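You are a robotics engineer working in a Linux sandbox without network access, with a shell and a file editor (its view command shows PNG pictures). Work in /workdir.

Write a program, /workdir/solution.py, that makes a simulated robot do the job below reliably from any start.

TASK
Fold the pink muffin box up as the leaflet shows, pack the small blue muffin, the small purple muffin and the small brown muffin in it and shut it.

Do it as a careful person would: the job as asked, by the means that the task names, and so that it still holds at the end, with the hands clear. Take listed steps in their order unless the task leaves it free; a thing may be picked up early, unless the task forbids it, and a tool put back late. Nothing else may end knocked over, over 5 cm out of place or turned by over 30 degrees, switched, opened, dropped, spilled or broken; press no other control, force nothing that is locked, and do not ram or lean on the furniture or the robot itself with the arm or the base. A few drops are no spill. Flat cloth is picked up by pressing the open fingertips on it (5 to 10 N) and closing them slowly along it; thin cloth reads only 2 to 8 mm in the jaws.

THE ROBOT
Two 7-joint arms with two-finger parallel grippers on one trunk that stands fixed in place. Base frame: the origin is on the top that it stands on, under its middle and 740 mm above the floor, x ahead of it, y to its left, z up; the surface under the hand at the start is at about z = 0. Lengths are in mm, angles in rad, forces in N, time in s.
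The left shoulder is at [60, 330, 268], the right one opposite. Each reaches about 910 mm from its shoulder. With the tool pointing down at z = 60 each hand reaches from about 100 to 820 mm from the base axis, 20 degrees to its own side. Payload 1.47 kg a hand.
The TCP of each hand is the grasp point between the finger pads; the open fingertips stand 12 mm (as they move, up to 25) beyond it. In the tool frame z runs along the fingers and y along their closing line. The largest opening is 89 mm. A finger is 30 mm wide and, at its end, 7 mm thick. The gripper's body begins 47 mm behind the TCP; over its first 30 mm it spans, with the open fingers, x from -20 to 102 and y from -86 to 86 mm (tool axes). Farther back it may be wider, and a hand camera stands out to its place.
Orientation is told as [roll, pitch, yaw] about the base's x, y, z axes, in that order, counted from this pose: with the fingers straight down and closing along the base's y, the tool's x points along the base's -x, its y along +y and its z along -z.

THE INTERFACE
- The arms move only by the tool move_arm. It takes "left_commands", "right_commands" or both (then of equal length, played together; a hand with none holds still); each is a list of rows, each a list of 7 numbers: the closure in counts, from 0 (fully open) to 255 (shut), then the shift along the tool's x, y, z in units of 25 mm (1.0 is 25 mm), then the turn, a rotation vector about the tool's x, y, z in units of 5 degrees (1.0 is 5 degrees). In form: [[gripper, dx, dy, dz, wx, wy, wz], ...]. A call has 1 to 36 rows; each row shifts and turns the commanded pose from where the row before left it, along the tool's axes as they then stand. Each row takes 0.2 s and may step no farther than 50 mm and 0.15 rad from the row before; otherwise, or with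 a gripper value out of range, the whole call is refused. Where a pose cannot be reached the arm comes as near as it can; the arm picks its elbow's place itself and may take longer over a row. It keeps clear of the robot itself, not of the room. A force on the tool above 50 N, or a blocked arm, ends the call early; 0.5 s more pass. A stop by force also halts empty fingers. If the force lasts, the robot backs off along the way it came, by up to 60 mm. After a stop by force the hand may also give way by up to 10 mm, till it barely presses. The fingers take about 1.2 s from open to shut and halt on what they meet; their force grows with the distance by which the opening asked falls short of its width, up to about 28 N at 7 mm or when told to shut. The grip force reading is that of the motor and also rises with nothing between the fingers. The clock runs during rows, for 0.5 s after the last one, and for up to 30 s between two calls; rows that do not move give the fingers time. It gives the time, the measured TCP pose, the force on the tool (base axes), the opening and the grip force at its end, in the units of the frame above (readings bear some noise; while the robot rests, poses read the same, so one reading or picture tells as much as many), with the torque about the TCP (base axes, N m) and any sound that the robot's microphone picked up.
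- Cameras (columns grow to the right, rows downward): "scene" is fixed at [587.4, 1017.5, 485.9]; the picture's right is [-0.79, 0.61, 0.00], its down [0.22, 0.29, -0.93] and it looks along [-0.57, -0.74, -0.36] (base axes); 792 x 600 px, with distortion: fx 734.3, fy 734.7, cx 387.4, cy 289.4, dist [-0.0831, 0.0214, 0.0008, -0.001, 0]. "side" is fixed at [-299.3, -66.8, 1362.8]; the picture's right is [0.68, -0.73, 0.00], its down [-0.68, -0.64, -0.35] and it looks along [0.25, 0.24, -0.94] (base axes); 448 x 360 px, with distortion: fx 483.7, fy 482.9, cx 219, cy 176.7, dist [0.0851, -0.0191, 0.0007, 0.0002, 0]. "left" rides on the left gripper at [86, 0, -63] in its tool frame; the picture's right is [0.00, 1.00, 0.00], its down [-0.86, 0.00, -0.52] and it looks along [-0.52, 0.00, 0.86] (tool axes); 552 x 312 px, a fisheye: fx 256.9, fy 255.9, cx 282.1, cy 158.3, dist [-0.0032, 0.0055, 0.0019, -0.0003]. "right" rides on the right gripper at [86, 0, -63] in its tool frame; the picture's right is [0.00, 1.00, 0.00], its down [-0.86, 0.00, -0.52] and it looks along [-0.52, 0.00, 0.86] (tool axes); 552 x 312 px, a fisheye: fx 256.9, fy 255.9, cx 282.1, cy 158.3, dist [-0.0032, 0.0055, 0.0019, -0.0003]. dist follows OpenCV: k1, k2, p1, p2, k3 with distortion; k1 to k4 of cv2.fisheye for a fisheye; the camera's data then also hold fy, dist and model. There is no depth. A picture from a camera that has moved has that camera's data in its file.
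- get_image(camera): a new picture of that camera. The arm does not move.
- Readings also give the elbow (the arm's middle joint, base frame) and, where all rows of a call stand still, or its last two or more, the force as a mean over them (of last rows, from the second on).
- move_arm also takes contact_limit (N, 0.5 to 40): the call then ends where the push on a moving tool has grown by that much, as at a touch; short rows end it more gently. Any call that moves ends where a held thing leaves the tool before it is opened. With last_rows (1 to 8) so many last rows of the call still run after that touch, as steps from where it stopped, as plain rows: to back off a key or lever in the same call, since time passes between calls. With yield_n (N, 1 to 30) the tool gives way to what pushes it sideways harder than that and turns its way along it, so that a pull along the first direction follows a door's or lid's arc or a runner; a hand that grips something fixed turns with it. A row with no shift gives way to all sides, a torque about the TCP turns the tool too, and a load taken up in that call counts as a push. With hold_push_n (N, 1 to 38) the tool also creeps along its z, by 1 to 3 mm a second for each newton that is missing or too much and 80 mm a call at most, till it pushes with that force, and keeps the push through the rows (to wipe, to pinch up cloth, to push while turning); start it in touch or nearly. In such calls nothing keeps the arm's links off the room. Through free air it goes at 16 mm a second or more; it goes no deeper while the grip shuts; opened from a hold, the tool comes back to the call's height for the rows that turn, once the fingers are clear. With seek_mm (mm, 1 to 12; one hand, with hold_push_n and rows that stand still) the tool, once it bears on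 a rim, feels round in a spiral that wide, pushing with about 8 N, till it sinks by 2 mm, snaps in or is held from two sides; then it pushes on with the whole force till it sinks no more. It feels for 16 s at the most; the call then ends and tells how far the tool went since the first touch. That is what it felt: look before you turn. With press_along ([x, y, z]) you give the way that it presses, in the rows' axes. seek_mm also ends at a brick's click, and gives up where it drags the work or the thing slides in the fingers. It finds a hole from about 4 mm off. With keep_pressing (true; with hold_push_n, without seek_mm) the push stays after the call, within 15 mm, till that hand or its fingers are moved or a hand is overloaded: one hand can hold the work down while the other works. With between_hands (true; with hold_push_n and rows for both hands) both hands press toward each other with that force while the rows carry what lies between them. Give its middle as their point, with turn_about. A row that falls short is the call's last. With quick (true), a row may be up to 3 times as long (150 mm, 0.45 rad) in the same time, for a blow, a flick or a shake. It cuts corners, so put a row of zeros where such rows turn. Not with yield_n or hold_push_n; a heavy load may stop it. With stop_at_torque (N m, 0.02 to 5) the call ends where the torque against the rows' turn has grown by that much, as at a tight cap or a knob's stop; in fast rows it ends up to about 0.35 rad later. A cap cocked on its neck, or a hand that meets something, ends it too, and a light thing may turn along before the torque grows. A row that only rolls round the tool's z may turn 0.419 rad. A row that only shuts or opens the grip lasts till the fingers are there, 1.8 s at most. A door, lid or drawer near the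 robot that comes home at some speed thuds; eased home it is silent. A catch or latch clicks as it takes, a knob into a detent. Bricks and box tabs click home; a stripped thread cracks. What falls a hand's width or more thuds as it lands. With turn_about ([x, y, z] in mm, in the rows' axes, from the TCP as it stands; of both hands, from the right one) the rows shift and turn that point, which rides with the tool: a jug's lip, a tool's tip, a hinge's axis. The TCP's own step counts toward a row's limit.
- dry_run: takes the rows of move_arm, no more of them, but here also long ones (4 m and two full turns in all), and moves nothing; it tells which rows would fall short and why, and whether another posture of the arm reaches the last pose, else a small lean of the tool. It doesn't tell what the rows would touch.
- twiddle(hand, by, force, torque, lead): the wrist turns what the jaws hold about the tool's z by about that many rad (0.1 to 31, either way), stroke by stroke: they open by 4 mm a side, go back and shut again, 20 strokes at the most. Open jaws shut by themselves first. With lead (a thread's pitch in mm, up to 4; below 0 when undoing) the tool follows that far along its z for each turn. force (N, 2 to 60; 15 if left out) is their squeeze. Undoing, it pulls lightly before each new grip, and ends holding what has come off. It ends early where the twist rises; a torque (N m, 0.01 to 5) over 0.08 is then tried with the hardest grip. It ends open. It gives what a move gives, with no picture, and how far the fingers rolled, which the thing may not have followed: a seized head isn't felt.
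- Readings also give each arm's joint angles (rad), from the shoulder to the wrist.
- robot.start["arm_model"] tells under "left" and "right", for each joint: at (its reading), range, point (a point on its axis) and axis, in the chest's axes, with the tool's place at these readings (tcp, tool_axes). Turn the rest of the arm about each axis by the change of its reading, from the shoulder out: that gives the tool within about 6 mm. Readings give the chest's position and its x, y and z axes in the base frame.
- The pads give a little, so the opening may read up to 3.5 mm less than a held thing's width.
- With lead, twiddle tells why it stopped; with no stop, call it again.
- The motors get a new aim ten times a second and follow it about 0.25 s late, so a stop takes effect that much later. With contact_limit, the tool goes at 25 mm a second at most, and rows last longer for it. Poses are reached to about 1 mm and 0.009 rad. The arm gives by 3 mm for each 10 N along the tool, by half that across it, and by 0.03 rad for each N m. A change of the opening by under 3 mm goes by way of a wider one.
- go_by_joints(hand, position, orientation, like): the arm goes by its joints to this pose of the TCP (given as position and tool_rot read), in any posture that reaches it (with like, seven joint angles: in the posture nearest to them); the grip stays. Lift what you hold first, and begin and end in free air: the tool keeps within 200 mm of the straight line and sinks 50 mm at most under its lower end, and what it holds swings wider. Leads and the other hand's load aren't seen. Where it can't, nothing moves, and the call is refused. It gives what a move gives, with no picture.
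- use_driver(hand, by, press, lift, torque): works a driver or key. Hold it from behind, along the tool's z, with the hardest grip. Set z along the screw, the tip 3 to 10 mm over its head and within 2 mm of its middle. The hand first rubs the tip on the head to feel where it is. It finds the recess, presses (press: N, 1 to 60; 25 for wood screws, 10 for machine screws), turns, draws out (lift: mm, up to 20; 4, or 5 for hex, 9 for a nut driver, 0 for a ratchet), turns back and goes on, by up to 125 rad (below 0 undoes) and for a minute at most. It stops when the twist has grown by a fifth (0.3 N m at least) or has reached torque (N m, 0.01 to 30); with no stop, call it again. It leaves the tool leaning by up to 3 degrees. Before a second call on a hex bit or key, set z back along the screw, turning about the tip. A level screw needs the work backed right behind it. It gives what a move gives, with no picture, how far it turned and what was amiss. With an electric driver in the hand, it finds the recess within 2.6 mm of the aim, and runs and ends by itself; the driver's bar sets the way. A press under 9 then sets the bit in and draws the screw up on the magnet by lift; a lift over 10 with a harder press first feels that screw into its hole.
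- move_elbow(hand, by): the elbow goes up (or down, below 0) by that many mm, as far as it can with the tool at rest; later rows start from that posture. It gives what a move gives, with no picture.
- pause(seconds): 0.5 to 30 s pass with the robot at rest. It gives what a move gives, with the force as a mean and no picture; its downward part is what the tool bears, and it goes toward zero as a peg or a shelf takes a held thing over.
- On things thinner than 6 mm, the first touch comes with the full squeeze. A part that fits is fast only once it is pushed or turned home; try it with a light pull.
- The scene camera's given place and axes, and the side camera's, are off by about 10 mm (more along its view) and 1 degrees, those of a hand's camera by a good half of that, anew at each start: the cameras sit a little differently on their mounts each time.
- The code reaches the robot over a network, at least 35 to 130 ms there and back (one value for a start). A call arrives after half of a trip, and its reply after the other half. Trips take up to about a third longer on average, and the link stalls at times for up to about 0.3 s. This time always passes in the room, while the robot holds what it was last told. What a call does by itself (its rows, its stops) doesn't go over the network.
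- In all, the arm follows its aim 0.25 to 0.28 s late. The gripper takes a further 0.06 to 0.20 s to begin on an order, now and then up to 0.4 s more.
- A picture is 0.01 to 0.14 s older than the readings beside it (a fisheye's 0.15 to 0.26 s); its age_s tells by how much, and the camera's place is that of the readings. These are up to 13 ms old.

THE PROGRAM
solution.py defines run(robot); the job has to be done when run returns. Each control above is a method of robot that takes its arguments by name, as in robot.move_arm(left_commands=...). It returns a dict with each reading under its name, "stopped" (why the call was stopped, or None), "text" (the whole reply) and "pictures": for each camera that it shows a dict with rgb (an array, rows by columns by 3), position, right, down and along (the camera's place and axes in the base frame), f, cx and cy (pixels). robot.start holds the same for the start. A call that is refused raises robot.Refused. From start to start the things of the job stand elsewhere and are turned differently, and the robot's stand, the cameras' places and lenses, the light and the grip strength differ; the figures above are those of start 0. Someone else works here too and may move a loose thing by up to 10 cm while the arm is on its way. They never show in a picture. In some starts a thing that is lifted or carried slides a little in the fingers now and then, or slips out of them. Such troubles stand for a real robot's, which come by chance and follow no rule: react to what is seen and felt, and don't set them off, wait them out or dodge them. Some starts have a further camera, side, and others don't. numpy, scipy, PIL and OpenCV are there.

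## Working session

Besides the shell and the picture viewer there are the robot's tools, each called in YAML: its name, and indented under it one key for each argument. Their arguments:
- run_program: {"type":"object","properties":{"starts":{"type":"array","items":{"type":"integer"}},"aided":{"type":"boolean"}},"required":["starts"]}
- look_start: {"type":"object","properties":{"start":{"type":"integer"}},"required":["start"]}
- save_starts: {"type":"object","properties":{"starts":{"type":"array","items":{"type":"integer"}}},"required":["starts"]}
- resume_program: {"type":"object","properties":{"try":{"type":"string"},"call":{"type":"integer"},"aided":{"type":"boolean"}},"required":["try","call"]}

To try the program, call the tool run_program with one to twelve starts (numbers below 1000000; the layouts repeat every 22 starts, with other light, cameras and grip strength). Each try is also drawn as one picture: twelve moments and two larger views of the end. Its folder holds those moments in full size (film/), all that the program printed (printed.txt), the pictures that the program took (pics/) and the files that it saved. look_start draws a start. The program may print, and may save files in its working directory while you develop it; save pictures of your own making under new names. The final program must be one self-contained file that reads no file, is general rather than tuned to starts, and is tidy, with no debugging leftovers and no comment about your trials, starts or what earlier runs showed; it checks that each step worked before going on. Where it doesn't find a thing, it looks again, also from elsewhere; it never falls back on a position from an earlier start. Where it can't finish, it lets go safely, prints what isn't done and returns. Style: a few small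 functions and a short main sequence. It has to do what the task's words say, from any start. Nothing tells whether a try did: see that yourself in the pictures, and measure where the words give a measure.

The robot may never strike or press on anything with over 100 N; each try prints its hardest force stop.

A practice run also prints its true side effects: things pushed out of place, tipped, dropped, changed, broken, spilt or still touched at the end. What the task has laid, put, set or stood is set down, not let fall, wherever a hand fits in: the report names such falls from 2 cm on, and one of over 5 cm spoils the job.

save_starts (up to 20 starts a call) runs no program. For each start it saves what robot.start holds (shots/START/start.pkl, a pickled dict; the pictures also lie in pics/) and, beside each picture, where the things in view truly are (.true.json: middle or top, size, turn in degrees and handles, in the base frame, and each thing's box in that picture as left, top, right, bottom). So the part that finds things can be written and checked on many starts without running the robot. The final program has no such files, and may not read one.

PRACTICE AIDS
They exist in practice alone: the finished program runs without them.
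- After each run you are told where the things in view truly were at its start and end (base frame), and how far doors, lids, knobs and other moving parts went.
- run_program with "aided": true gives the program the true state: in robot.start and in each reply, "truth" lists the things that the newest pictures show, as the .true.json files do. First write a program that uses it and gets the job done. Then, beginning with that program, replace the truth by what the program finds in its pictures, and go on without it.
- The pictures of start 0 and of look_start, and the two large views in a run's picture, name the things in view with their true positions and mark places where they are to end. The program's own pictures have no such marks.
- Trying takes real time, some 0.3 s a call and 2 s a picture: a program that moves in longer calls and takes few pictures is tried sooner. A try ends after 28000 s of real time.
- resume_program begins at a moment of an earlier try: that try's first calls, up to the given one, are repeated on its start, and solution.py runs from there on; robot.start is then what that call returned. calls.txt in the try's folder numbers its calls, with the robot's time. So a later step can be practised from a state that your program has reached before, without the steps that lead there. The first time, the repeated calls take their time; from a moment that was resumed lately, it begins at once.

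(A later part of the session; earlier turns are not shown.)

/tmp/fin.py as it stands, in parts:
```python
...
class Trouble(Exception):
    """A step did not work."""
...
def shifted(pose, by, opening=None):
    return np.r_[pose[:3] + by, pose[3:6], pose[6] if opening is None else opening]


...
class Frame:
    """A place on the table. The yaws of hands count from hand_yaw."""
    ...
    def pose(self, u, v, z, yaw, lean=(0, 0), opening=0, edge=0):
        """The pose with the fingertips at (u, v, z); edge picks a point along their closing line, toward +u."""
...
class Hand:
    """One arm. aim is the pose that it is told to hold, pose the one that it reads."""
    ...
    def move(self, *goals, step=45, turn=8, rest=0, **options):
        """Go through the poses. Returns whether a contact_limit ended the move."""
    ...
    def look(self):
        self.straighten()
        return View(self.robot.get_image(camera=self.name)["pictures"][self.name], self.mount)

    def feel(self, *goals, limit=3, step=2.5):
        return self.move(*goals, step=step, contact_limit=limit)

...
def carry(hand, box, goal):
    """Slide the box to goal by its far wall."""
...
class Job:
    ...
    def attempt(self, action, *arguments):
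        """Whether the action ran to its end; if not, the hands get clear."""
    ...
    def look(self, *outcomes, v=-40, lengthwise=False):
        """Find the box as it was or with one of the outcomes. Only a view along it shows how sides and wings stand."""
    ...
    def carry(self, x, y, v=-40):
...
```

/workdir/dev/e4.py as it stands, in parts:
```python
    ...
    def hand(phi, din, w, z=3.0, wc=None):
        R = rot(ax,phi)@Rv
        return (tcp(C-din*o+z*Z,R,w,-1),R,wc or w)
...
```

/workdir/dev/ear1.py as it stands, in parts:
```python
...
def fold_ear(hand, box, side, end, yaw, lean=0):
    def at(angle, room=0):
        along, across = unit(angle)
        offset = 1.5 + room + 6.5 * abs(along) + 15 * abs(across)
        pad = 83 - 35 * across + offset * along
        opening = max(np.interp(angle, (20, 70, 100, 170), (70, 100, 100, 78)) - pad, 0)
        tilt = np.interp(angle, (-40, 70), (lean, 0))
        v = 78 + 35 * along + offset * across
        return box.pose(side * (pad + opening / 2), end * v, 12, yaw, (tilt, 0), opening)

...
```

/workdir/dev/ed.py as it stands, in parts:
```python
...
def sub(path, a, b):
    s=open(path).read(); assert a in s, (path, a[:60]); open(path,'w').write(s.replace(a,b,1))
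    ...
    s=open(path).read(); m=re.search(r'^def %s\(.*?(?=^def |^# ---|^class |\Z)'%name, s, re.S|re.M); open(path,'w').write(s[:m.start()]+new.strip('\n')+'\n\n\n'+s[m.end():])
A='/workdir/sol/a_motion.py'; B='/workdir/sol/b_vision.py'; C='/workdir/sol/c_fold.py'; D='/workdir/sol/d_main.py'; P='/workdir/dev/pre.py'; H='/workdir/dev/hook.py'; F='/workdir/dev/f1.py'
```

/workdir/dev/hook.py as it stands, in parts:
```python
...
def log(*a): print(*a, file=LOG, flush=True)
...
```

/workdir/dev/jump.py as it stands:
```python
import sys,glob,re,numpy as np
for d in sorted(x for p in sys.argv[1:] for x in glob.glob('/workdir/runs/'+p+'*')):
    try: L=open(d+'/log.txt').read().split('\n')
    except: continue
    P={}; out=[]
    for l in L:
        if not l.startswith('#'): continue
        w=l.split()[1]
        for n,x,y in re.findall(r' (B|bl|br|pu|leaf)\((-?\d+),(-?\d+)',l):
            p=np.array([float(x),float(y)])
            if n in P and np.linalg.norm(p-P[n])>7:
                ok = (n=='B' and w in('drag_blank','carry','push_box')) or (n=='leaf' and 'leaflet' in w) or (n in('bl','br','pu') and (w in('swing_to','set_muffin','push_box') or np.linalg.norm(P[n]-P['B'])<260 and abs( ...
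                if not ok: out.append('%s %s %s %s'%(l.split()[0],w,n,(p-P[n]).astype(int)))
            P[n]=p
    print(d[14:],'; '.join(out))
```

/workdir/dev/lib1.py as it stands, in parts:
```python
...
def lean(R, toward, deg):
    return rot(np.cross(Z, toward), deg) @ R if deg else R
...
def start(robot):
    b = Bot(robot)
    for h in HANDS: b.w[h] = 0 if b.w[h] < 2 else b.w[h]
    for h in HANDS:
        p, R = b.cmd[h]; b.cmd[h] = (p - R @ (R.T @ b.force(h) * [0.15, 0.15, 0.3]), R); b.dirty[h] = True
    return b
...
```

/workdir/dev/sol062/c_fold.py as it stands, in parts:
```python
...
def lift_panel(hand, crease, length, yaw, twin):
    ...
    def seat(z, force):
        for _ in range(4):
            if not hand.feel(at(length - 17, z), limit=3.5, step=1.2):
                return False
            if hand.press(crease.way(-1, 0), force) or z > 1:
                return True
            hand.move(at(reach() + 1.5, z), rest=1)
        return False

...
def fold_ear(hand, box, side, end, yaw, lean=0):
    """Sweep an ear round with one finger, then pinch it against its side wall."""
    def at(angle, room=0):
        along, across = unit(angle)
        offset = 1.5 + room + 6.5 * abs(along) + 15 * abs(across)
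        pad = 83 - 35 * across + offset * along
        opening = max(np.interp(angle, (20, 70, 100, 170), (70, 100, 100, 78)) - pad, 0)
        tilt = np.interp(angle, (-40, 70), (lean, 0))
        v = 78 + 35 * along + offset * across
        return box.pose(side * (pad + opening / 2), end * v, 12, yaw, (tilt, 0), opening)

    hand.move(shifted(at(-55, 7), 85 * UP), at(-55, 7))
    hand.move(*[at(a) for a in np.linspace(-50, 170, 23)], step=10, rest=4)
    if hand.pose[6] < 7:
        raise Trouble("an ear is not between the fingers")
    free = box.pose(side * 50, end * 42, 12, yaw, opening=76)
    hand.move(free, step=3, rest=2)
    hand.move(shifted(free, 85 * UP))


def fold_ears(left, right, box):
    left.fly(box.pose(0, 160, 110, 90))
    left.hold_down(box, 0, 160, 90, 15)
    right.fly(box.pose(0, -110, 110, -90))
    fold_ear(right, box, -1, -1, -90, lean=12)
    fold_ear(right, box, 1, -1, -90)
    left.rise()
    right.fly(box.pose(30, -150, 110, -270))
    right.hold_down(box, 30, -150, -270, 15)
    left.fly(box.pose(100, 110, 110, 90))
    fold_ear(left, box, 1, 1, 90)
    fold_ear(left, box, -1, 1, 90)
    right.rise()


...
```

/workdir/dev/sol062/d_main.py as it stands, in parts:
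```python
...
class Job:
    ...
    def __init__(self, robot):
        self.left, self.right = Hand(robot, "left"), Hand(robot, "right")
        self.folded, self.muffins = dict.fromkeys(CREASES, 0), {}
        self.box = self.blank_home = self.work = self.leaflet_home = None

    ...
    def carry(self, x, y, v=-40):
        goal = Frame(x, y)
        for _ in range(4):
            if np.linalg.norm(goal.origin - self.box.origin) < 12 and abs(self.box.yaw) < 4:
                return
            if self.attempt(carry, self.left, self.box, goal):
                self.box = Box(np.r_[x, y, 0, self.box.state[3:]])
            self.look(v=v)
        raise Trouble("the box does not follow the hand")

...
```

```bash
cd /workdir; cat dev/ed.py; python3 dev/jump.py 05 06 | awk 'NF>1' | head -40
python3 - <<'E'
import sys; sys.path.insert(0,'/workdir/dev')
from ed import *
sub(C,'''    """Sweep an ear round with one finger, then pinch it against its side wall."""
''','''    """Sweep an ear round with one finger, then pinch it against its side wall.

    Near its own base the hand has to lean. It does so along the wall: if that tips inward, the ear digs in.
    """
''')
sub(C,'''        tilt = np.interp(angle, (-40, 70), (lean, 0))
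''','''        tilt = np.interp(angle, (-10, 60), (lean, 0))
''')
sub(C,'''end * v, 12, yaw, (tilt, 0), opening)''','''end * v, 12 + tilt / 5, yaw, (0, tilt), opening)''')
sub(C,'''    hand.move(*[at(a) for a in np.linspace(-50, 170, 23)], step=10, rest=4)
    if hand.pose[6] < 7:
        raise Trouble("an ear is not between the fingers")
''','''    if hand.feel(*map(at, range(-50, 71, 10)), limit=9, step=10):
        hand.move(at(-20, 7), step=10)
        raise Trouble("an ear catches on the blank")
    hand.move(*map(at, range(80, 171, 10)), step=10, rest=4)
''')
sub(C,"fold_ear(right, box, -1, -1, -90, lean=12)","fold_ear(right, box, -1, -1, -90, lean=16)")
sub(D,'''        self.box = self.blank_home = self.work = self.leaflet_home = None''','''        self.box = self.blank_home = self.work = self.place = self.leaflet_home = None''')
sub(D,'''        for _ in range(4):
            if not self.attempt(action, self.left, self.right, self.box, *arguments):''','''        for _ in range(4):
            if self.place and np.linalg.norm(self.place.origin - self.box.origin) > 22:
                self.carry(*self.place.origin[:2])
                self.look(result, *misses, **view)
            if not self.attempt(action, self.left, self.right, self.box, *arguments):''')
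sub(D,'''        goal = Frame(x, y)
        for _ in range(4):
            if np.linalg.norm(goal.origin - self.box.origin) < 12 and abs(self.box.yaw) < 4:
                return
            if self.attempt(carry, self.left, self.box, goal):''','''        """Bring the box to the place where the next folds are made."""
        self.place = Frame(x, y)
        for _ in range(4):
            if np.linalg.norm(self.place.origin - self.box.origin) < 12 and abs(self.box.yaw) < 4:
                return
            if self.attempt(carry, self.left, self.box, self.place):''')
E
sed -i 's/tilt = np.interp(angle, (-40, 70), (lean, 0))/tilt = np.interp(angle, (-10, 60), (lean, 0))/; s/end \* v, 12, yaw, (tilt, 0), opening/end * v, 12 + tilt \/ 5, yaw, (0, tilt), opening/' dev/ear1.py
cat sol/*.py dev/hook.py dev/ear1.py > solution.py; python3 -m py_compile solution.py
```

```text
import re
def sub(path, a, b):
    s=open(path).read(); assert a in s, (path, a[:60]); open(path,'w').write(s.replace(a,b,1))
def body(path, name, new):
    s=open(path).read(); m=re.search(r'^def %s\(.*?(?=^def |^# ---|^class |\Z)'%name, s, re.S|re.M); open(path,'w').write(s[:m.start()]+new.strip('\n')+'\n\n\n'+s[m.end():])
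A='/workdir/sol/a_motion.py'; B='/workdir/sol/b_vision.py'; C='/workdir/sol/c_fold.py'; D='/workdir/sol/d_main.py'; P='/workdir/dev/pre.py'; H='/workdir/dev/hook.py'; F='/workdir/dev/f1.py'
050_start0 #17 slide_blank B [ 78 -80]; #18 slide_blank B [ 24 -26]; #25 slide_blank B [ 21 -28]; #27 slide_blank B [ 6 -5]; #29 slide_blank B [ 10 -13]; #400 restore B [-106  -33]; #408 restore leaf [-179   -3]
050_start1 #17 slide_blank B [105 -65]; #18 slide_blank B [ 25 -15]; #26 slide_blank B [ 44 -43]; #30 slide_blank B [ 6 -4]; #32 slide_blank B [ 6 -6]; #34 slide_blank B [ 7 -6]; #35 slide_blank B [ 11 -13]; #380 sweep_lid B [3 7]; #393 restore B [-130  -39]; #401 restore leaf [-198    2]
050_start12 #17 slide_blank B [66  9]; #25 slide_blank B [8 1]; #32 slide_blank B [55  9]; #42 slide_blank B [16  3]; #350 get_behind_lid B [ 1 12]; #408 restore B [-198  -64]; #417 restore leaf [-175   -1]
050_start16 #18 slide_blank B [46 10]; #20 slide_blank B [15  2]; #22 slide_blank B [28  4]; #24 slide_blank B [11  0]; #33 slide_blank B [43  5]; #39 slide_blank B [11  1]; #48 slide_blank B [24  5]; #411 restore B [-213  -71]; #411 restore br [-213  -70]; #420 restore leaf [-207    0]
050_start2 #17 slide_blank B [ 81 -52]; #19 slide_blank B [ 25 -16]; #27 slide_blank B [ 54 -46]; #29 slide_blank B [ 8 -5]; #31 slide_blank B [ 28 -23]; #33 slide_blank B [13 -9]; #35 slide_blank B [ 6 -4]; #386 sweep_lid B [5 5]; #401 restore B [-157  -49]; #409 restore leaf [-190    0]
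050_start3 #17 slide_blank B [46  6]; #24 slide_blank B [47  2]; #32 slide_blank B [26  0]; #39 slide_blank B [15 -1]; #41 slide_blank B [ 8 -1]; #43 slide_blank B [10 -1]; #44 slide_blank B [15  0]; #46 slide_blank B [8 0]; #55 slide_blank B [46  3]; #249 carry br [0 9]; #396 pick_muffin pu [-13   0]; #397 pick_muffin pu [7 5]; #427 sweep_lid B [4 6]; #441 restore B [-223  -72]; #441 restore bl [-218  -72]
050_start4 #17 slide_blank B [ 19 -13]; #19 slide_blank B [ 34 -22]; #21 slide_blank B [ 21 -13]; #23 slide_blank B [ 7 -3]; #25 slide_blank B [ 7 -3]; #26 slide_blank B [ 8 -6]; #33 slide_blank B [ 41 -33]; #35 slide_blank B [ 7 -4]; #37 slide_blank B [ 7 -4]; #49 slide_blank B [ 10 -15]; #413 restore B [-95 -32]; #421 restore leaf [-169   -2]
050_start5 #18 slide_blank B [68 11]; #20 slide_blank B [17  1]; #22 slide_blank B [42  7]; #32 slide_blank B [46  2]; #405 sweep_lid B [5 5]; #420 restore B [-184  -62]; #429 restore leaf [-187    4]
050_start6 #17 slide_blank B [ 82 -59]; #21 slide_blank B [ 9 -7]; #25 slide_blank B [ 22 -16]; #32 slide_blank B [ 29 -26]; #34 slide_blank B [ 6 -5]; #38 slide_blank B [ 7 -5]; #41 slide_blank B [ 8 -8]
050_start7 #17 slide_blank B [16  6]; #21 slide_blank B [15  5]; #25 slide_blank B [19  5]; #32 slide_blank B [28  9]; #34 slide_blank B [10  2]; #36 slide_blank B [11  3]; #40 slide_blank B [24  6]; #47 slide_blank B [9 3]; #49 slide_blank B [9 4]; #412 restore B [-176  -60]; #421 restore leaf [-190   -1]
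050_start9 #17 slide_blank B [16 -9]; #19 slide_blank B [ 8 -5]; #21 slide_blank B [ 30 -19]; #23 slide_blank B [ 42 -27]; #25 slide_blank B [ 8 -4]; #32 slide_blank B [ 67 -58]; #36 slide_blank B [11 -9]; #404 restore B [-122  -35]; #412 restore leaf [-176   -1]
051_start0 #18 slide_blank B [ 72 -72]; #20 slide_blank B [ 5 -5]; #21 slide_blank B [ 24 -25]; #23 slide_blank B [10 -8]; #25 slide_blank B [ 6 -7]; #32 slide_blank B [ 22 -39]; #54 lift_panel leaf [8 2]; #409 restore B [-106  -34]; #417 restore leaf [-164   -1]
051_start1 #18 slide_blank B [ 96 -60]; #19 slide_blank B [ 20 -12]; #27 slide_blank B [ 70 -65]; #35 slide_blank B [ 11 -17]; #391 lower B [-1  7]; #408 restore B [-120  -42]; #416 restore leaf [-181    1]
051_start12 #18 slide_blank B [73  9]; #20 slide_blank B [10  1]; #22 slide_blank B [9 0]; #24 slide_blank B [10  0]; #26 slide_blank B [8 0]; #33 slide_blank B [36  7]; #287 touch_down leaf [15 -1]; #432 restore B [-196  -60]; #442 restore leaf [-175   -2]
051_start3 #18 slide_blank B [51  6]; #25 slide_blank B [93  5]; #29 slide_blank B [11  1]; #33 slide_blank B [16  0]; #34 slide_blank B [8 1]; #41 slide_blank B [53  0]; #229 carry br [ 0 11]; #229 carry pu [-1  7]; #241 lift_panel leaf [9 1]; #430 restore B [-219  -72]; #430 restore bl [-217  -72]; #440 restore leaf [-242    0]
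051_start5 #19 slide_blank B [52  8]; #21 slide_blank B [16  2]; #23 slide_blank B [7 1]; #27 slide_blank B [10  1]; #34 slide_blank B [21  1]; #40 slide_blank B [8 1]; #42 slide_blank B [14  0]; #49 slide_blank B [22  3]; #51 slide_blank B [8 0]; #53 slide_blank B [11  2]; #294 touch_down leaf [16 -2]; #438 restore B [-174  -53]; #448 restore leaf [-181   -4]
051_start6 #18 slide_blank B [ 28 -19]; #20 slide_blank B [ 8 -5]; #22 slide_blank B [ 23 -16]; #24 slide_blank B [ 6 -4]; #26 slide_blank B [14 -9]; #33 slide_blank B [ 6 -5]; #37 slide_blank B [11 -9]; #39 slide_blank B [ 6 -5]; #41 slide_blank B [ 8 -4]; #51 slide_blank B [ 5 -5]; #53 slide_blank B [ 44 -38]; #57 slide_blank B [ 5 -5]; #79 lift_panel leaf [12  1]; #428 lower B [-2 10]; #432 shut_lid B [ 0 11]; #445 restore B [-143  -61]; #454 restore leaf [-158    1]
051_start7 #18 slide_blank B [30 11]; #22 slide_blank B [22  7]; #24 slide_blank B [16  3]; #26 slide_blank B [13  4]; #33 slide_blank B [20  7]; #37 slide_blank B [12  3]; #48 slide_blank B [16  7]; #50 slide_blank B [13  5]; #420 lower B [-1  7]; #437 restore B [-178  -61]; #447 restore leaf [-184    0]
051_start9 #18 slide_blank B [ 44 -28]; #20 slide_blank B [ 8 -5]; #22 slide_blank B [ 42 -27]; #26 slide_blank B [10 -5]; #33 slide_blank B [ 39 -34]; #35 slide_blank B [12 -8]; #39 slide_blank B [ 12 -10]; #40 slide_blank B [10 -8]; #420 restore B [-125  -40]; #428 restore leaf [-178   -1]
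052_start0 #18 slide_blank B [ 78 -87]; #19 slide_blank B [ 22 -25]; #26 slide_blank B [ 23 -27]; #28 slide_blank B [ 9 -8]; #404 restore B [-104  -32]; #412 restore leaf [-167    0]
052_start1 #18 slide_blank B [102 -63]; #20 slide_blank B [ 6 -4]; #22 slide_blank B [ 28 -15]; #29 slide_blank B [ 56 -57]; #31 slide_blank B [ 12 -11]; #413 restore B [-125  -32]; #421 restore leaf [-183    0]
052_start12 #18 slide_blank B [8 1]; #22 slide_blank B [22  1]; #26 slide_blank B [8 1]; #33 slide_blank B [22  3]; #35 slide_blank B [10  0]; #37 slide_blank B [12  1]; #39 slide_blank B [8 0]; #41 slide_blank B [18  2]; #48 slide_blank B [12  3]; #50 slide_blank B [11  2]; #52 slide_blank B [12  4]; #293 touch_down leaf [11 -1]; #448 restore B [-196  -62]; #458 restore leaf [-174   -1]
052_start5 #19 slide_blank B [76 12]; #21 slide_blank B [8 0]; #23 slide_blank B [7 1]; #27 slide_blank B [27  3]; #34 slide_blank B [31  2]; #36 slide_blank B [8 0]; #42 slide_blank B [13  1]; #436 restore B [-178  -57]; #446 restore leaf [-190    2]
052_start6 #18 slide_blank B [ 30 -20]; #22 slide_blank B [10 -6]; #26 slide_blank B [ 51 -35]; #33 slide_blank B [ 34 -30]; #35 slide_blank B [ 6 -4]; #37 slide_blank B [ 7 -4]; #39 slide_blank B [ 5 -5]; #41 slide_blank B [ 18 -15]; #49 slide_blank B [ 10 -14]; #430 restore B [-138  -42]; #439 restore leaf [-156    0]
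052_start9 #18 slide_blank B [ 83 -53]; #20 slide_blank B [ 36 -20]; #26 slide_blank B [ 19 -12]; #33 slide_blank B [ 40 -45]; #415 restore B [-121  -34]; #423 restore leaf [-159    0]
055_start30 #261 lock_tabs B [  8 -18]
055_start37 #240 carry bl [-1 10]; #240 carry br [-1  9]; #240 carry pu [-1 10]
058_start73 #210 rise B [-2 13]; #212 park_right B [  0 -17]
058_start74 #209 rise B [-1 11]; #210 go_by_joints B [  1 -16]
059_start1000 #462 lower_lid B [3 8]; #479 lower_lid B [4 7]; #497 lower_lid B [4 7]
059_start1001 #430 rise B [ 0 15]; #444 lower_lid B [5 8]; #459 lower_lid B [4 7]; #474 lower_lid B [4 8]
059_start1002 #222 lock_tabs B [ 4 -6]; #446 rise B [ 1 13]; #460 lower_lid B [3 7]; #475 lower_lid B [3 7]; #490 lower_lid B [3 7]
059_start1003 #437 rise B [ 0 13]; #451 lower_lid B [4 7]; #466 lower_lid B [5 7]; #481 lower_lid B [4 8]
059_start1004 #458 lower_lid B [3 7]; #475 lower_lid B [4 7]
059_start1005 #475 lower_lid B [3 7]; #490 lower_lid B [3 7]; #505 lower_lid B [3 7]
059_start1006 #296 touch_down leaf [10 -2]; #475 lower_lid B [3 7]; #490 lower_lid B [3 7]; #505 lower_lid B [4 8]
059_start1007 #388 pick_muffin pu [-88   3]; #467 rise B [0 8]; #480 lower_lid B [5 8]; #497 lower_lid B [5 8]; #514 lower_lid B [5 7]; #517 rise B [ 2 -7]
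059_start1008 #482 lower_lid B [4 7]; #500 lower_lid B [4 7]; #518 lower_lid B [4 8]
059_start1009 #465 lower_lid B [4 8]; #482 lower_lid B [4 7]; #499 lower_lid B [5 8]
060_start1013 #453 rise B [-1 10]
```

run_program:
  starts: [3017,2214,2215]
  aided: true

```text
start 3017: the program ran to its end; ended at 435 s after 265 calls; force stops 0; side effects: none; picture: runs/066_start3017/film.png
truly, at the start (base frame, mm): pink muffin box middle [74.0, -149.0, 2.0], turned 174.0 degrees; small blue muffin middle [98.0, 196.0, 21.0], turned 83.0 degrees; pink muffin box inside top [74.0, -151.0, 3.0], turned 174.0 degrees; small purple muffin middle [186.0, 193.0, 21.0], turned 153.0 degrees; small brown muffin middle [273.0, 174.0, 21.0], turned -137.0 degrees; box leaflet middle [336.0, -176.0, 133.0], turned -89.0 degrees; pink muffin box left side middle [176.0, -159.0, 2.0], turned to -0.0 degrees (shut 90.0, open 0.0); pink muffin box left front ear middle [187.0, -53.0, 2.0], turned to -0.0 degrees (shut 90.0, open 0.0); long platter middle [186.0, 189.0, 6.0], turned -97.0 degrees; pink muffin box left back ear middle [165.0, -266.0, 2.0], turned to 0.0 degrees (shut 90.0, open 0.0)
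truly, at the end (base frame, mm): pink muffin box middle [334.0, -134.0, 2.0], turned -179.0 degrees; small blue muffin middle [98.0, 196.0, 21.0], turned 83.0 degrees; pink muffin box inside top [335.0, -136.0, 3.0], turned -179.0 degrees; small purple muffin middle [186.0, 193.0, 21.0], turned 153.0 degrees; small brown muffin middle [273.0, 174.0, 21.0], turned -137.0 degrees; pink muffin box lid flap middle [341.0, -441.0, 2.0], turned to 0.0 degrees (shut 90.0, open 0.0); pink muffin box left lid wing middle [430.0, -345.0, 2.0], turned to 0.2 degrees (shut 90.0, open 0.0); pink muffin box lid middle [339.0, -343.0, 2.0], turned to 0.0 degrees (shut 90.0, open 0.0); pink muffin box left side middle [412.0, -132.0, 27.0], turned to 88.8 degrees (shut 90.0, open 0.0); pink muffin box left back ear middle [385.0, -210.0, 28.0], turned to 92.2 degrees (shut 90.0, open 0.0); box leaflet middle [604.0, -179.0, 133.0], turned -90.0 degrees; pink muffin box left front ear middle [381.0, -56.0, 28.0], turned to 91.4 degrees (shut 90.0, open 0.0); pink muffin box right lid wing middle [247.0, -348.0, 2.0], turned to 0.2 degrees (shut 90.0, open 0.0); pink muffin box right back ear middle [288.0, -213.0, 28.0], turned to 91.1 degrees (shut 90.0, open 0.0); pink muffin box back wall middle [337.0, -241.0, 2.0], turned to -0.0 degrees (shut 90.0, open 0.0); pink muffin box right side middle [258.0, -136.0, 27.0], turned to 88.9 degrees (shut 90.0, open 0.0)
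truly, parts that move: pink muffin box left side turns from 90 (shut) to 0 (open) degrees: -0 at the start, -0 to 159.7 on the way, 88.8 at the end; pink muffin box left front ear turns from 90 (shut) to 0 (open) degrees: -0 at the start, -73.9 to 170.5 on the way, 91.4 at the end; pink muffin box left back ear turns from 90 (shut) to 0 (open) degrees: 0 at the start, -73.9 to 172 on the way, 92.2 at the end; pink muffin box front wall turns from 90 (shut) to 0 (open) degrees: -0 at the start, -0 to 0.1 on the way, 0 at the end; pink muffin box wall top turns from 90 (shut) to 0 (open) degrees: -0 at the start, -0.3 to -0 on the way, -0.3 at the end; pink muffin box back wall turns from 90 (shut) to 0 (open) degrees: -0 at the start, -0.5 to 0.2 on the way, -0 at the end; pink muffin box inner wall turns from 90 (shut) to 0 (open) degrees: 0 at the start, 0 to 0.4 on the way, 0.2 at the end; pink muffin box left lid wing turns from 90 (shut) to 0 (open) degrees: 0 at the start, 0 to 0.2 on the way, 0.2 at the end
Stopped: dev stop. Not done: stop, fold lid flaps, raise back wall, pack muffins, shut lid, push box back, put leaflet back, leave box shut

start 2214: the program ran to its end; ended at 376 s after 228 calls; force stops 0; side effects: none; picture: runs/066_start2214/film.png
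truly, at the start (base frame, mm): pink muffin box middle [159.0, 117.0, 2.0], turned 171.0 degrees; small blue muffin middle [58.0, 506.0, 21.0], turned 119.0 degrees; pink muffin box inside top [159.0, 116.0, 3.0], turned 171.0 degrees; small purple muffin middle [131.0, 556.0, 21.0], turned -171.0 degrees; small brown muffin middle [212.0, 592.0, 21.0], turned -101.0 degrees; box leaflet middle [429.0, 196.0, 133.0], turned -91.0 degrees; pink muffin box left side middle [260.0, 101.0, 2.0], turned to -0.0 degrees (shut 90.0, open 0.0); pink muffin box left front ear middle [277.0, 207.0, 2.0], turned to -0.0 degrees (shut 90.0, open 0.0); pink muffin box left back ear middle [242.0, -5.0, 2.0], turned to 0.0 degrees (shut 90.0, open 0.0); long platter middle [133.0, 553.0, 6.0], turned -61.0 degrees; folded blue t-shirt middle [292.0, 871.0, 31.0], turned -89.0 degrees; folded navy t-shirt middle [295.0, 875.0, 10.0], turned -91.0 degrees; pink muffin box front wall middle [177.0, 223.0, 2.0], turned to -0.0 degrees (shut 90.0, open 0.0); pink muffin box left lid wing middle [215.0, -107.0, 2.0], turned to 0.0 degrees (shut 90.0, open 0.0); pink muffin box wall top middle [181.0, 252.0, 2.0], turned to -0.0 degrees (shut 90.0, open 0.0); pink muffin box back wall middle [141.0, 11.0, 2.0], turned to -0.0 degrees (shut 90.0, open 0.0)
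truly, at the end (base frame, mm): pink muffin box middle [336.0, -10.0, 2.0], turned -179.0 degrees; small blue muffin middle [58.0, 506.0, 21.0], turned 119.0 degrees; pink muffin box inside top [336.0, -12.0, 3.0], turned -179.0 degrees; small purple muffin middle [131.0, 556.0, 21.0], turned -171.0 degrees; small brown muffin middle [212.0, 592.0, 21.0], turned -101.0 degrees; pink muffin box left lid wing middle [431.0, -221.0, 2.0], turned to 0.2 degrees (shut 90.0, open 0.0); pink muffin box lid middle [339.0, -219.0, 2.0], turned to 0.0 degrees (shut 90.0, open 0.0); pink muffin box lid flap middle [340.0, -316.0, 2.0], turned to 0.0 degrees (shut 90.0, open 0.0); pink muffin box left back ear middle [386.0, -87.0, 28.0], turned to 91.1 degrees (shut 90.0, open 0.0); pink muffin box back wall middle [338.0, -117.0, 2.0], turned to -0.0 degrees (shut 90.0, open 0.0); pink muffin box left side middle [413.0, -9.0, 27.0], turned to 88.2 degrees (shut 90.0, open 0.0); pink muffin box right lid wing middle [247.0, -224.0, 2.0], turned to 0.1 degrees (shut 90.0, open 0.0); pink muffin box left front ear middle [383.0, 68.0, 28.0], turned to 91.3 degrees (shut 90.0, open 0.0); pink muffin box right back ear middle [289.0, -88.0, 27.0], turned to 91.6 degrees (shut 90.0, open 0.0); pink muffin box right side middle [260.0, -11.0, 27.0], turned to 90.0 degrees (shut 90.0, open 0.0); pink muffin box right front ear middle [288.0, 67.0, 27.0], turned to 90.8 degrees (shut 90.0, open 0.0)
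truly, parts that move: pink muffin box left side turns from 90 (shut) to 0 (open) degrees: -0 at the start, -0 to 160 on the way, 88.2 at the end; pink muffin box left front ear turns from 90 (shut) to 0 (open) degrees: -0 at the start, -74.7 to 170.5 on the way, 91.3 at the end; pink muffin box left back ear turns from 90 (shut) to 0 (open) degrees: 0 at the start, -74.7 to 170 on the way, 91.1 at the end; pink muffin box front wall turns from 90 (shut) to 0 (open) degrees: -0 at the start, -0 to 0.2 on the way, 0 at the end; pink muffin box left lid wing turns from 90 (shut) to 0 (open) degrees: 0 at the start, 0 to 0.2 on the way, 0.2 at the end; pink muffin box wall top turns from 90 (shut) to 0 (open) degrees: -0 at the start, -0.3 to -0 on the way, -0.3 at the end; pink muffin box back wall turns from 90 (shut) to 0 (open) degrees: -0 at the start, -0.6 to 0.2 on the way, -0 at the end; pink muffin box inner wall turns from 90 (shut) to 0 (open) degrees: 0 at the start, 0 to 0.4 on the way, 0.3 at the end
Stopped: dev stop. Not done: stop, fold lid flaps, raise back wall, pack muffins, shut lid, push box back, put leaflet back, leave box shut

start 2215: the program ran to its end; ended at 388 s after 228 calls; force stops 0; side effects: none; picture: runs/066_start2215/film.png
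truly, at the start (base frame, mm): pink muffin box middle [144.0, -157.0, 2.0], turned 177.0 degrees; small blue muffin middle [239.0, 170.0, 21.0], turned 163.0 degrees; pink muffin box inside top [144.0, -159.0, 3.0], turned 177.0 degrees; small purple muffin middle [256.0, 257.0, 21.0], turned -127.0 degrees; small brown muffin middle [289.0, 339.0, 21.0], turned -57.0 degrees; box leaflet middle [408.0, -190.0, 133.0], turned -91.0 degrees; long platter middle [260.0, 256.0, 6.0], turned -17.0 degrees; pink muffin box left front ear middle [252.0, -55.0, 2.0], turned to -0.0 degrees (shut 90.0, open 0.0); pink muffin box left side middle [247.0, -162.0, 2.0], turned to -0.0 degrees (shut 90.0, open 0.0); pink muffin box left back ear middle [241.0, -269.0, 2.0], turned to 0.0 degrees (shut 90.0, open 0.0); pink muffin box front wall middle [150.0, -50.0, 2.0], turned to -0.0 degrees (shut 90.0, open 0.0); pink muffin box wall top middle [151.0, -21.0, 2.0], turned to -0.0 degrees (shut 90.0, open 0.0); pink muffin box inner wall middle [153.0, 7.0, 2.0], turned to 0.0 degrees (shut 90.0, open 0.0)
truly, at the end (base frame, mm): pink muffin box middle [332.0, -132.0, 2.0], turned -178.0 degrees; small blue muffin middle [239.0, 170.0, 21.0], turned 163.0 degrees; pink muffin box inside top [332.0, -133.0, 3.0], turned -178.0 degrees; small purple muffin middle [256.0, 257.0, 21.0], turned -127.0 degrees; small brown muffin middle [289.0, 339.0, 21.0], turned -57.0 degrees; pink muffin box lid flap middle [341.0, -438.0, 2.0], turned to 0.0 degrees (shut 90.0, open 0.0); pink muffin box left lid wing middle [430.0, -341.0, 2.0], turned to 0.2 degrees (shut 90.0, open 0.0); pink muffin box lid middle [338.0, -341.0, 2.0], turned to 0.0 degrees (shut 90.0, open 0.0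); pink muffin box left side middle [409.0, -129.0, 27.0], turned to 88.6 degrees (shut 90.0, open 0.0); pink muffin box left back ear middle [383.0, -208.0, 28.0], turned to 90.8 degrees (shut 90.0, open 0.0); pink muffin box left front ear middle [378.0, -53.0, 28.0], turned to 90.9 degrees (shut 90.0, open 0.0); box leaflet middle [603.0, -187.0, 133.0], turned -90.0 degrees; pink muffin box right lid wing middle [247.0, -347.0, 2.0], turned to 0.2 degrees (shut 90.0, open 0.0); pink muffin box right back ear middle [286.0, -211.0, 27.0], turned to 91.5 degrees (shut 90.0, open 0.0); pink muffin box back wall middle [335.0, -239.0, 2.0], turned to -0.0 degrees (shut 90.0, open 0.0); pink muffin box right side middle [255.0, -134.0, 27.0], turned to 89.1 degrees (shut 90.0, open 0.0)
truly, parts that move: pink muffin box left front ear turns from 90 (shut) to 0 (open) degrees: -0 at the start, -74.1 to 169.6 on the way, 90.9 at the end; pink muffin box left side turns from 90 (shut) to 0 (open) degrees: -0 at the start, -0 to 159.8 on the way, 88.6 at the end; pink muffin box left back ear turns from 90 (shut) to 0 (open) degrees: 0 at the start, -74 to 169.5 on the way, 90.8 at the end; pink muffin box front wall turns from 90 (shut) to 0 (open) degrees: -0 at the start, -0 to 0.1 on the way, 0 at the end; pink muffin box wall top turns from 90 (shut) to 0 (open) degrees: -0 at the start, -0.3 to 0.1 on the way, -0.3 at the end; pink muffin box inner wall turns from 90 (shut) to 0 (open) degrees: 0 at the start, 0 to 0.4 on the way, 0.2 at the end; pink muffin box back wall turns from 90 (shut) to 0 (open) degrees: -0 at the start, -0.6 to 0.1 on the way, -0 at the end; pink muffin box right front ear turns from 90 (shut) to 0 (open) degrees: -0 at the start, -73 to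 172 on the way, 93.2 at the end
Stopped: dev stop. Not done: stop, fold lid flaps, raise back wall, pack muffins, shut lid, push box back, put leaflet back, leave box shut
```

```bash
cd /workdir; for r in runs/066*; do echo $r; grep -B3 -A26 -m1 "EAR" $r/log.txt | cut -c1-170; grep "PRINT\|GAP\|short" $r/log.txt | cut -c1-150; done
```

```text
runs/066_start2214
#153 fold_ears R[ 337.7 -119.2 111. ] w0 |
#154 fold_ear R[210.6 -88.1 16.2] w0 |
#155 fold_ear R[216. -98.6 15.8] w0 |
   EAR -1 -1 -50 tip [-121.   -87.7   15.8] side 92.0 ear -40.0 F [ 1.   0.1 -0.4]
#156 fold_ear R[ 223.4 -112.5 14.2] w0 |
   EAR -1 -1 -30 tip [-113.9 -101.7   14.2] side 92.0 ear -40.0 F [-0.4  0.5  0.5]
#157 fold_ear R[ 229.9 -117.2 14.5] w0 | RBE-29
   EAR -1 -1 -20 tip [-107.4 -106.5   14.5] side 92.0 ear -29.3 F [ 0.2  0.2 -0.2]
#158 fold_ear R[ 238. -121.6 14.4] w0 | RBE-16
   EAR -1 -1 -10 tip [ -99.4 -111.1   14.4] side 92.0 ear -15.7 F [-0.2  1.2  0.5]
#159 fold_ear R[ 247.1 -124.7 14.3] w0 | RBE0
   EAR -1 -1 0 tip [ -90.3 -114.3   14.3] side 92.0 ear -1.2 F [-0.2  0.5 -0.2]
#160 fold_ear R[ 251.6 -125.2 14.1] w0 | RBE7
   EAR -1 -1 10 tip [ -85.8 -114.8   14.1] side 92.1 ear 7.3 F [-1.4  0.2  0.2]
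#161 fold_ear R[ 254.7 -125.1 13.7] w0 | RBE14
   EAR -1 -1 20 tip [ -82.7 -114.8   13.7] side 92.4 ear 14.2 F [-0.4  0.8 -0.2]
#162 fold_ear R[ 258.3 -125.2 13.1] w0 | RBE20 RS93
   EAR -1 -1 30 tip [ -79.1 -114.8   13.1] side 92.8 ear 20.5 F [-1.1 -0.5  0.8]
#163 fold_ear R[ 260.7 -125.9 12.7] w10 | RBE32 RS94
   EAR -1 -1 40 tip [ -76.8 -115.6   12.7] side 93.7 ear 32.5 F [-0.5 -1.1  0.7]
#164 fold_ear R[ 259.7 -123.3 12.6] w21 | B(337,-9 y1.0) RBE40
   EAR -1 -1 50 tip [ -77.7 -113.    12.6] side 93.6 ear 39.8 F [-0.3 -0.4 -0.6]
#165 fold_ear R[ 259.1 -121.4 11.8] w32 F[-1 -2 -1] | RBE52 RS93
   EAR -1 -1 60 tip [ -78.3 -111.1   11.8] side 92.7 ear 51.9 F [-0.9 -1.8 -1.4]
#166 fold_ear R[263.4 -54.7 11.7] w12 | RBE172 RS87
#167 fold_ear R[286. -52.2 12. ] w76 | RBE92
#168 fold_ear R[286.6 -52.8 96.9] w76 |
#169 fold_ear R[461.8 -82.7 11.2] w0 |
#170 fold_ear R[457.4 -95. 11.5] w0 |
   EAR 1 -1 -50 tip [120.4 -87.2  11.5] side 90.0 ear -36.4 F [-0.3  0.1 -0.4]
  GAP 19 [331.6  21.6 113.7   0. ] [315.8  12.7 107.6   0. ] row 6
  GAP 19 [331.6  21.6 113.7   0. ] [317.   13.5 104.4   0. ] row 0
  GAP 18 [331.7  21.6 113.7   0. ] [316.7  13.9 107.5   0. ] row 0
PRINT Stopped: dev stop. Not done: stop, fold lid flaps, raise back wall, pack muffins, shut lid, push box back, put leaflet back, leave box shut
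runs/066_start2215
#154 fold_ears R[ 335.6 -246.5 107.3] w0 |
#155 fold_ear R[ 208.4 -209.7 16.6] w0 |
#156 fold_ear R[ 215.9 -221.1 16.6] w0 |
   EAR -1 -1 -50 tip [-119.4  -84.5   16.6] side 89.8 ear -34.8 F [-0.4  0.  -0.1]
#157 fold_ear R[ 222.6 -237.4 16.5] w0 |
   EAR -1 -1 -30 tip [-113.2 -101.    16.5] side 89.8 ear -34.8 F [ 0.3 -0.3 -0.2]
#158 fold_ear R[ 228.5 -243.2 15.1] w0 | RBE-30
   EAR -1 -1 -20 tip [-107.4 -107.    15.1] side 89.8 ear -29.6 F [ 0.2  0.3 -1.1]
#159 fold_ear R[ 237. -246. 15.2] w0 | RBE-16
   EAR -1 -1 -10 tip [ -99.  -110.    15.2] side 89.8 ear -16.2 F [ 0.8  0.2 -0.3]
#160 fold_ear R[ 245.4 -248.6 13.8] w0 | RBE-4
   EAR -1 -1 0 tip [ -90.7 -112.9   13.8] side 89.8 ear -3.6 F [-1.3  0.   0.4]
#161 fold_ear R[ 249.6 -249.6 13.9] w0 | RBE3 RS91
   EAR -1 -1 10 tip [ -86.6 -114.    13.9] side 90.6 ear 2.9 F [-1.1  0.2  0.3]
#162 fold_ear R[ 252.7 -252.2 13.6] w0 | RBE8
   EAR -1 -1 20 tip [ -83.5 -116.7   13.6] side 91.2 ear 8.4 F [0.  0.1 0.3]
#163 fold_ear R[ 258.4 -250.9 14.8] w0 | RBE18 RS93
   EAR -1 -1 30 tip [ -77.8 -115.6   14.8] side 92.7 ear 18.1 F [ 0.3 -0.8  0.8]
#164 fold_ear R[ 259.2 -251.5 13. ] w10 | RBE28
   EAR -1 -1 40 tip [ -77.  -116.2   13. ] side 93.4 ear 28.1 F [-0.5  0.   0. ]
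#165 fold_ear R[ 258.3 -249.1 12.9] w20 | B(335,-132 y2.0) RBE36
   EAR -1 -1 50 tip [ -77.8 -113.8   12.9] side 93.3 ear 36.3 F [-0.5 -0.8 -0.8]
#166 fold_ear R[ 258. -246.1 13.2] w32 | RBE47
   EAR -1 -1 60 tip [ -78.  -110.8   13.2] side 93.1 ear 47.4 F [-0.9 -1.2  0.1]
#167 fold_ear R[ 262.8 -180.2 12.6] w12 | RBE172 RS87
#168 fold_ear R[ 283.3 -175.3 10.1] w76 | RBE92
#169 fold_ear R[ 285.8 -178.8 97. ] w76 |
#170 fold_ear R[ 458.5 -206.6 9.3] w0 |
#171 fold_ear R[ 455.4 -216.9 12.7] w0 |
   EAR 1 -1 -50 tip [120.2 -87.7  12.7] side 88.7 ear -35.2 F [0.8 0.7 0.3]
PRINT Stopped: dev stop. Not done: stop, fold lid flaps, raise back wall, pack muffins, shut lid, push box back, put leaflet back, leave box shut
runs/066_start3017
#191 fold_ears R[ 334.7 -245.8 109.5] w0 |
#192 fold_ear R[ 209.6 -216.5 15. ] w0 |
#193 fold_ear R[ 218. -225. 15.7] w0 |
   EAR -1 -1 -50 tip [-119.5  -86.6   15.7] side 90.4 ear -36.4 F [-0.3  0.7  0.6]
#194 fold_ear R[ 225.9 -239.6 16.7] w0 |
   EAR -1 -1 -30 tip [-112.  -101.4   16.7] side 90.4 ear -36.4 F [ 0.7 -0.1 -0.2]
#195 fold_ear R[ 232. -244.5 15.3] w0 | RBE-25
   EAR -1 -1 -20 tip [-106.  -106.4   15.3] side 90.4 ear -24.8 F [0.5 0.2 0.5]
#196 fold_ear R[ 238.7 -248.7 13.7] w0 | RBE-13
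   EAR -1 -1 -10 tip [ -99.4 -110.8   13.7] side 90.4 ear -13.3 F [-0.3 -0.1 -0.1]
#197 fold_ear R[ 247.8 -250.4 14. ] w0 | RBE0 RS91
   EAR -1 -1 0 tip [ -90.3 -112.7   14. ] side 90.6 ear 0.6 F [-0.7  0.1 -0.1]
#198 fold_ear R[ 252.5 -251.8 14. ] w0 | RBE9 RS92
   EAR -1 -1 10 tip [ -85.7 -114.2   14. ] side 91.8 ear 9.2 F [-0.2  0.6  0. ]
#199 fold_ear R[ 255.7 -252.9 13.9] w0 | RBE15
   EAR -1 -1 20 tip [ -82.5 -115.4   13.9] side 92.3 ear 14.8 F [-0.3  0.1  0.3]
#200 fold_ear R[ 260.4 -253.5 13.6] w0 | RBE22 RS93
   EAR -1 -1 30 tip [ -77.9 -116.1   13.6] side 93.1 ear 21.7 F [-0.6 -0.1 -0.1]
#201 fold_ear R[ 260.9 -252.2 12.6] w10 | RBE32 RS94
   EAR -1 -1 40 tip [ -77.3 -114.8   12.6] side 93.7 ear 32.3 F [-0.3 -0.1 -0.2]
#202 fold_ear R[ 260.1 -251. 12.5] w21 F[-2 -1 0] | B(336,-135 y2.0) RBE39
   EAR -1 -1 50 tip [ -78.1 -113.6   12.5] side 93.6 ear 38.9 F [-2.2 -0.7  0. ]
#203 fold_ear R[ 260.2 -248.1 12.7] w32 | RBE52 RS93
   EAR -1 -1 60 tip [ -77.9 -110.8   12.7] side 92.9 ear 51.8 F [-1.1 -0.6  0.2]
#204 fold_ear R[ 264.5 -182.1 13.1] w12 | RBE170 RS89
#205 fold_ear R[ 286.5 -180.4 12.2] w76 | RBE91
#206 fold_ear R[ 285.9 -179.7 100.2] w76 |
#207 fold_ear R[ 460.6 -208.5 10.9] w0 |
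#208 fold_ear R[ 458. -219.7 11.1] w0 |
   EAR 1 -1 -50 tip [120.5 -87.3  11.1] side 89.7 ear -36.1 F [ 0.4  0.5 -0.2]
  GAP 19 [ 328.3 -103.8  113.8    0. ] [ 314.  -114.6  107.2    0. ] row 6
  GAP 19 [ 328.4 -103.7  113.8    0. ] [ 312.  -114.   113.7    0. ] row 0
  GAP 19 [ 328.4 -103.7  113.8    0. ] [ 313.8 -115.   107.7    0. ] row 0
PRINT Stopped: dev stop. Not done: stop, fold lid flaps, raise back wall, pack muffins, shut lid, push box back, put leaflet back, leave box shut
```

```bash
cd /workdir; sed -i 's/tilt = np.interp(angle, (-10, 60), (lean, 0))/tilt = np.interp(angle, (-10, 30), (lean, 0))/' sol/c_fold.py dev/ear1.py; grep -n -A28 "^def fold_ear(" sol/c_fold.py; grep -n -A30 "    def fold(self" sol/d_main.py; cat dev/inject.py
```

```text
112:def fold_ear(hand, box, side, end, yaw, lean=0):
113-    """Sweep an ear round with one finger, then pinch it against its side wall.
114-
115-    Near its own base the hand has to lean. It does so along the wall: if that tips inward, the ear digs in.
116-    """
117-    def at(angle, room=0):
118-        along, across = unit(angle)
119-        offset = 1.5 + room + 6.5 * abs(along) + 15 * abs(across)
120-        pad = 83 - 35 * across + offset * along
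121-        opening = max(np.interp(angle, (20, 70, 100, 170), (70, 100, 100, 78)) - pad, 0)
122-        tilt = np.interp(angle, (-10, 30), (lean, 0))
123-        v = 78 + 35 * along + offset * across
124-        return box.pose(side * (pad + opening / 2), end * v, 12 + tilt / 5, yaw, (0, tilt), opening)
125-
126-    hand.move(shifted(at(-55, 7), 85 * UP), at(-55, 7))
127-    if hand.feel(*map(at, range(-50, 71, 10)), limit=9, step=10):
128-        hand.move(at(-20, 7), step=10)
129-        raise Trouble("an ear catches on the blank")
130-    hand.move(*map(at, range(80, 171, 10)), step=10, rest=4)
131-    free = box.pose(side * 50, end * 42, 12, yaw, opening=76)
132-    hand.move(free, step=3, rest=2)
133-    hand.move(shifted(free, 85 * UP))
134-
135-
136-def fold_ears(left, right, box):
137-    left.fly(box.pose(0, 160, 110, 90))
138-    left.hold_down(box, 0, 160, 90, 15)
139-    right.fly(box.pose(0, -110, 110, -90))
140-    fold_ear(right, box, -1, -1, -90, lean=16)
142:    def fold(self, action, result, *arguments, slack=18, misses=(), **view):
143-        """Repeat the action until the creases are seen to stand at the angles of the result."""
144-        for _ in range(4):
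145-            if self.place and np.linalg.norm(self.place.origin - self.box.origin) > 22:
146-                self.carry(*self.place.origin[:2])
147-                self.look(result, *misses, **view)
148-            if not self.attempt(action, self.left, self.right, self.box, *arguments):
149-                self.left.fly(shifted(self.left.aim, [0, 130, 60]))
150-            self.look(result, *misses, **view)
151-            if all(self.box.angles[crease] > angle - slack for crease, angle in result.items()):
152-                self.folded.update(result)
153-                return
154-        raise Trouble("these creases do not stay folded: " + ", ".join(result))
155-
156-    def carry(self, x, y, v=-40):
157-        """Bring the box to the place where the next folds are made."""
158-        self.place = Frame(x, y)
159-        for _ in range(4):
160-            if np.linalg.norm(self.place.origin - self.box.origin) < 12 and abs(self.box.yaw) < 4:
161-                return
162-            if self.attempt(carry, self.left, self.box, self.place):
163-                self.box = Box(np.r_[x, y, 0, self.box.state[3:]])
164-            self.look(v=v)
165-        raise Trouble("the box does not follow the hand")
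166-
167-    def fold_sides(self):
168-        for name in SIDES:
169-            result = {name + " side": 86, name + " front ear": -36, name + " back ear": -36}
170-            self.fold(fold_side, result, name, v=60, lengthwise=True)
171-            if name == "far":
172-                self.carry(*self.work.origin[:2])
# fault injection for testing the recoveries
_N = {'lid': 0, 'set': 0}
_lower, _set = lower_lid, set_muffin
def lower_lid(right, *poses, limit=12):
    _N['lid'] += 1
    if _N['lid'] == 3: raise Trouble('INJECTED lid')
    _lower(right, *poses, limit=limit)
def set_muffin(left, box, spots):
    _N['set'] += 1
    if _N['set'] == 2:
        u, v, yaw = spots[0]; goal = box.pose(u, v, 88, yaw, (0, 0), MUFFIN_GRIP)
        part = left.aim.copy(); k = (int(abs(left.robot.start['right_position'][1]) * 10) % 5) * 0.25
        part[:2] += k * (goal[:2] - part[:2]); log('INJECT drop at', k)
        left.move(part); left.move(shifted(part, 0, opening=62), rest=2); left.move(part, rest=3)
    _set(left, box, spots)

_feel = Hand.feel; _N['side'] = 0
def feel(self, *goals, limit=3, step=2.5):
    r = _feel(self, *goals, limit=limit, step=step)
    if limit == 27:
        _N['side'] += 1
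        if _N['side'] == 1 + int(abs(self.robot.start['right_position'][0]) * 10) % 12: raise Trouble('INJECTED sweep %d' % _N['side'])
    return r
Hand.feel = feel
```

```bash
cd /workdir; cat > dev/inject2.py <<'E'

# fault injection: a jammed ear and a shoved box
_N = {'ear': 0, 'shoved': set()}
_feel, _attempt = Hand.feel, Job.attempt
def _hash(robot, n): return int(abs(robot.start['pictures']['scene']['position'][0]) * 10) % n
def feel(self, *goals, limit=3, step=2.5):
    if limit == 9 and step == 10:
        _N['ear'] += 1
        if _N['ear'] == 1 + _hash(self.robot, 4):
            log('INJECT jam at ear', _N['ear']); _feel(self, *goals[:7], limit=limit, step=step); return True
    return _feel(self, *goals, limit=limit, step=step)
Hand.feel = feel
def shove(job):
    job.left.fly(shifted(job.left.aim, [0, 130, 60])); job.look()
    x, y, _ = job.box.origin; log('INJECT shove')
    carry(job.left, job.box, Frame(x + 30, y + (35 if y < 0 else -35), 6))
def attempt(self, action, *arguments):
    name = action.__name__
    extra = ('fold_front', 'fold_wing', 'fold_flap', 'raise_back_wall', 'fold_side')[_hash(self.left.robot, 5)]
    if name == extra and name not in _N['shoved'] and self.place:
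        _N['shoved'].add(name); log('INJECT before', name); shove(self); return False
    ok = _attempt(self, action, *arguments)
    if not ok and name == 'fold_ears' and name not in _N['shoved']:
        _N['shoved'].add(name); shove(self)
    return ok
Job.attempt = attempt
E
cat sol/*.py dev/hook.py dev/inject2.py > solution.py; python3 -m py_compile solution.py
```

```text
(no output)
```

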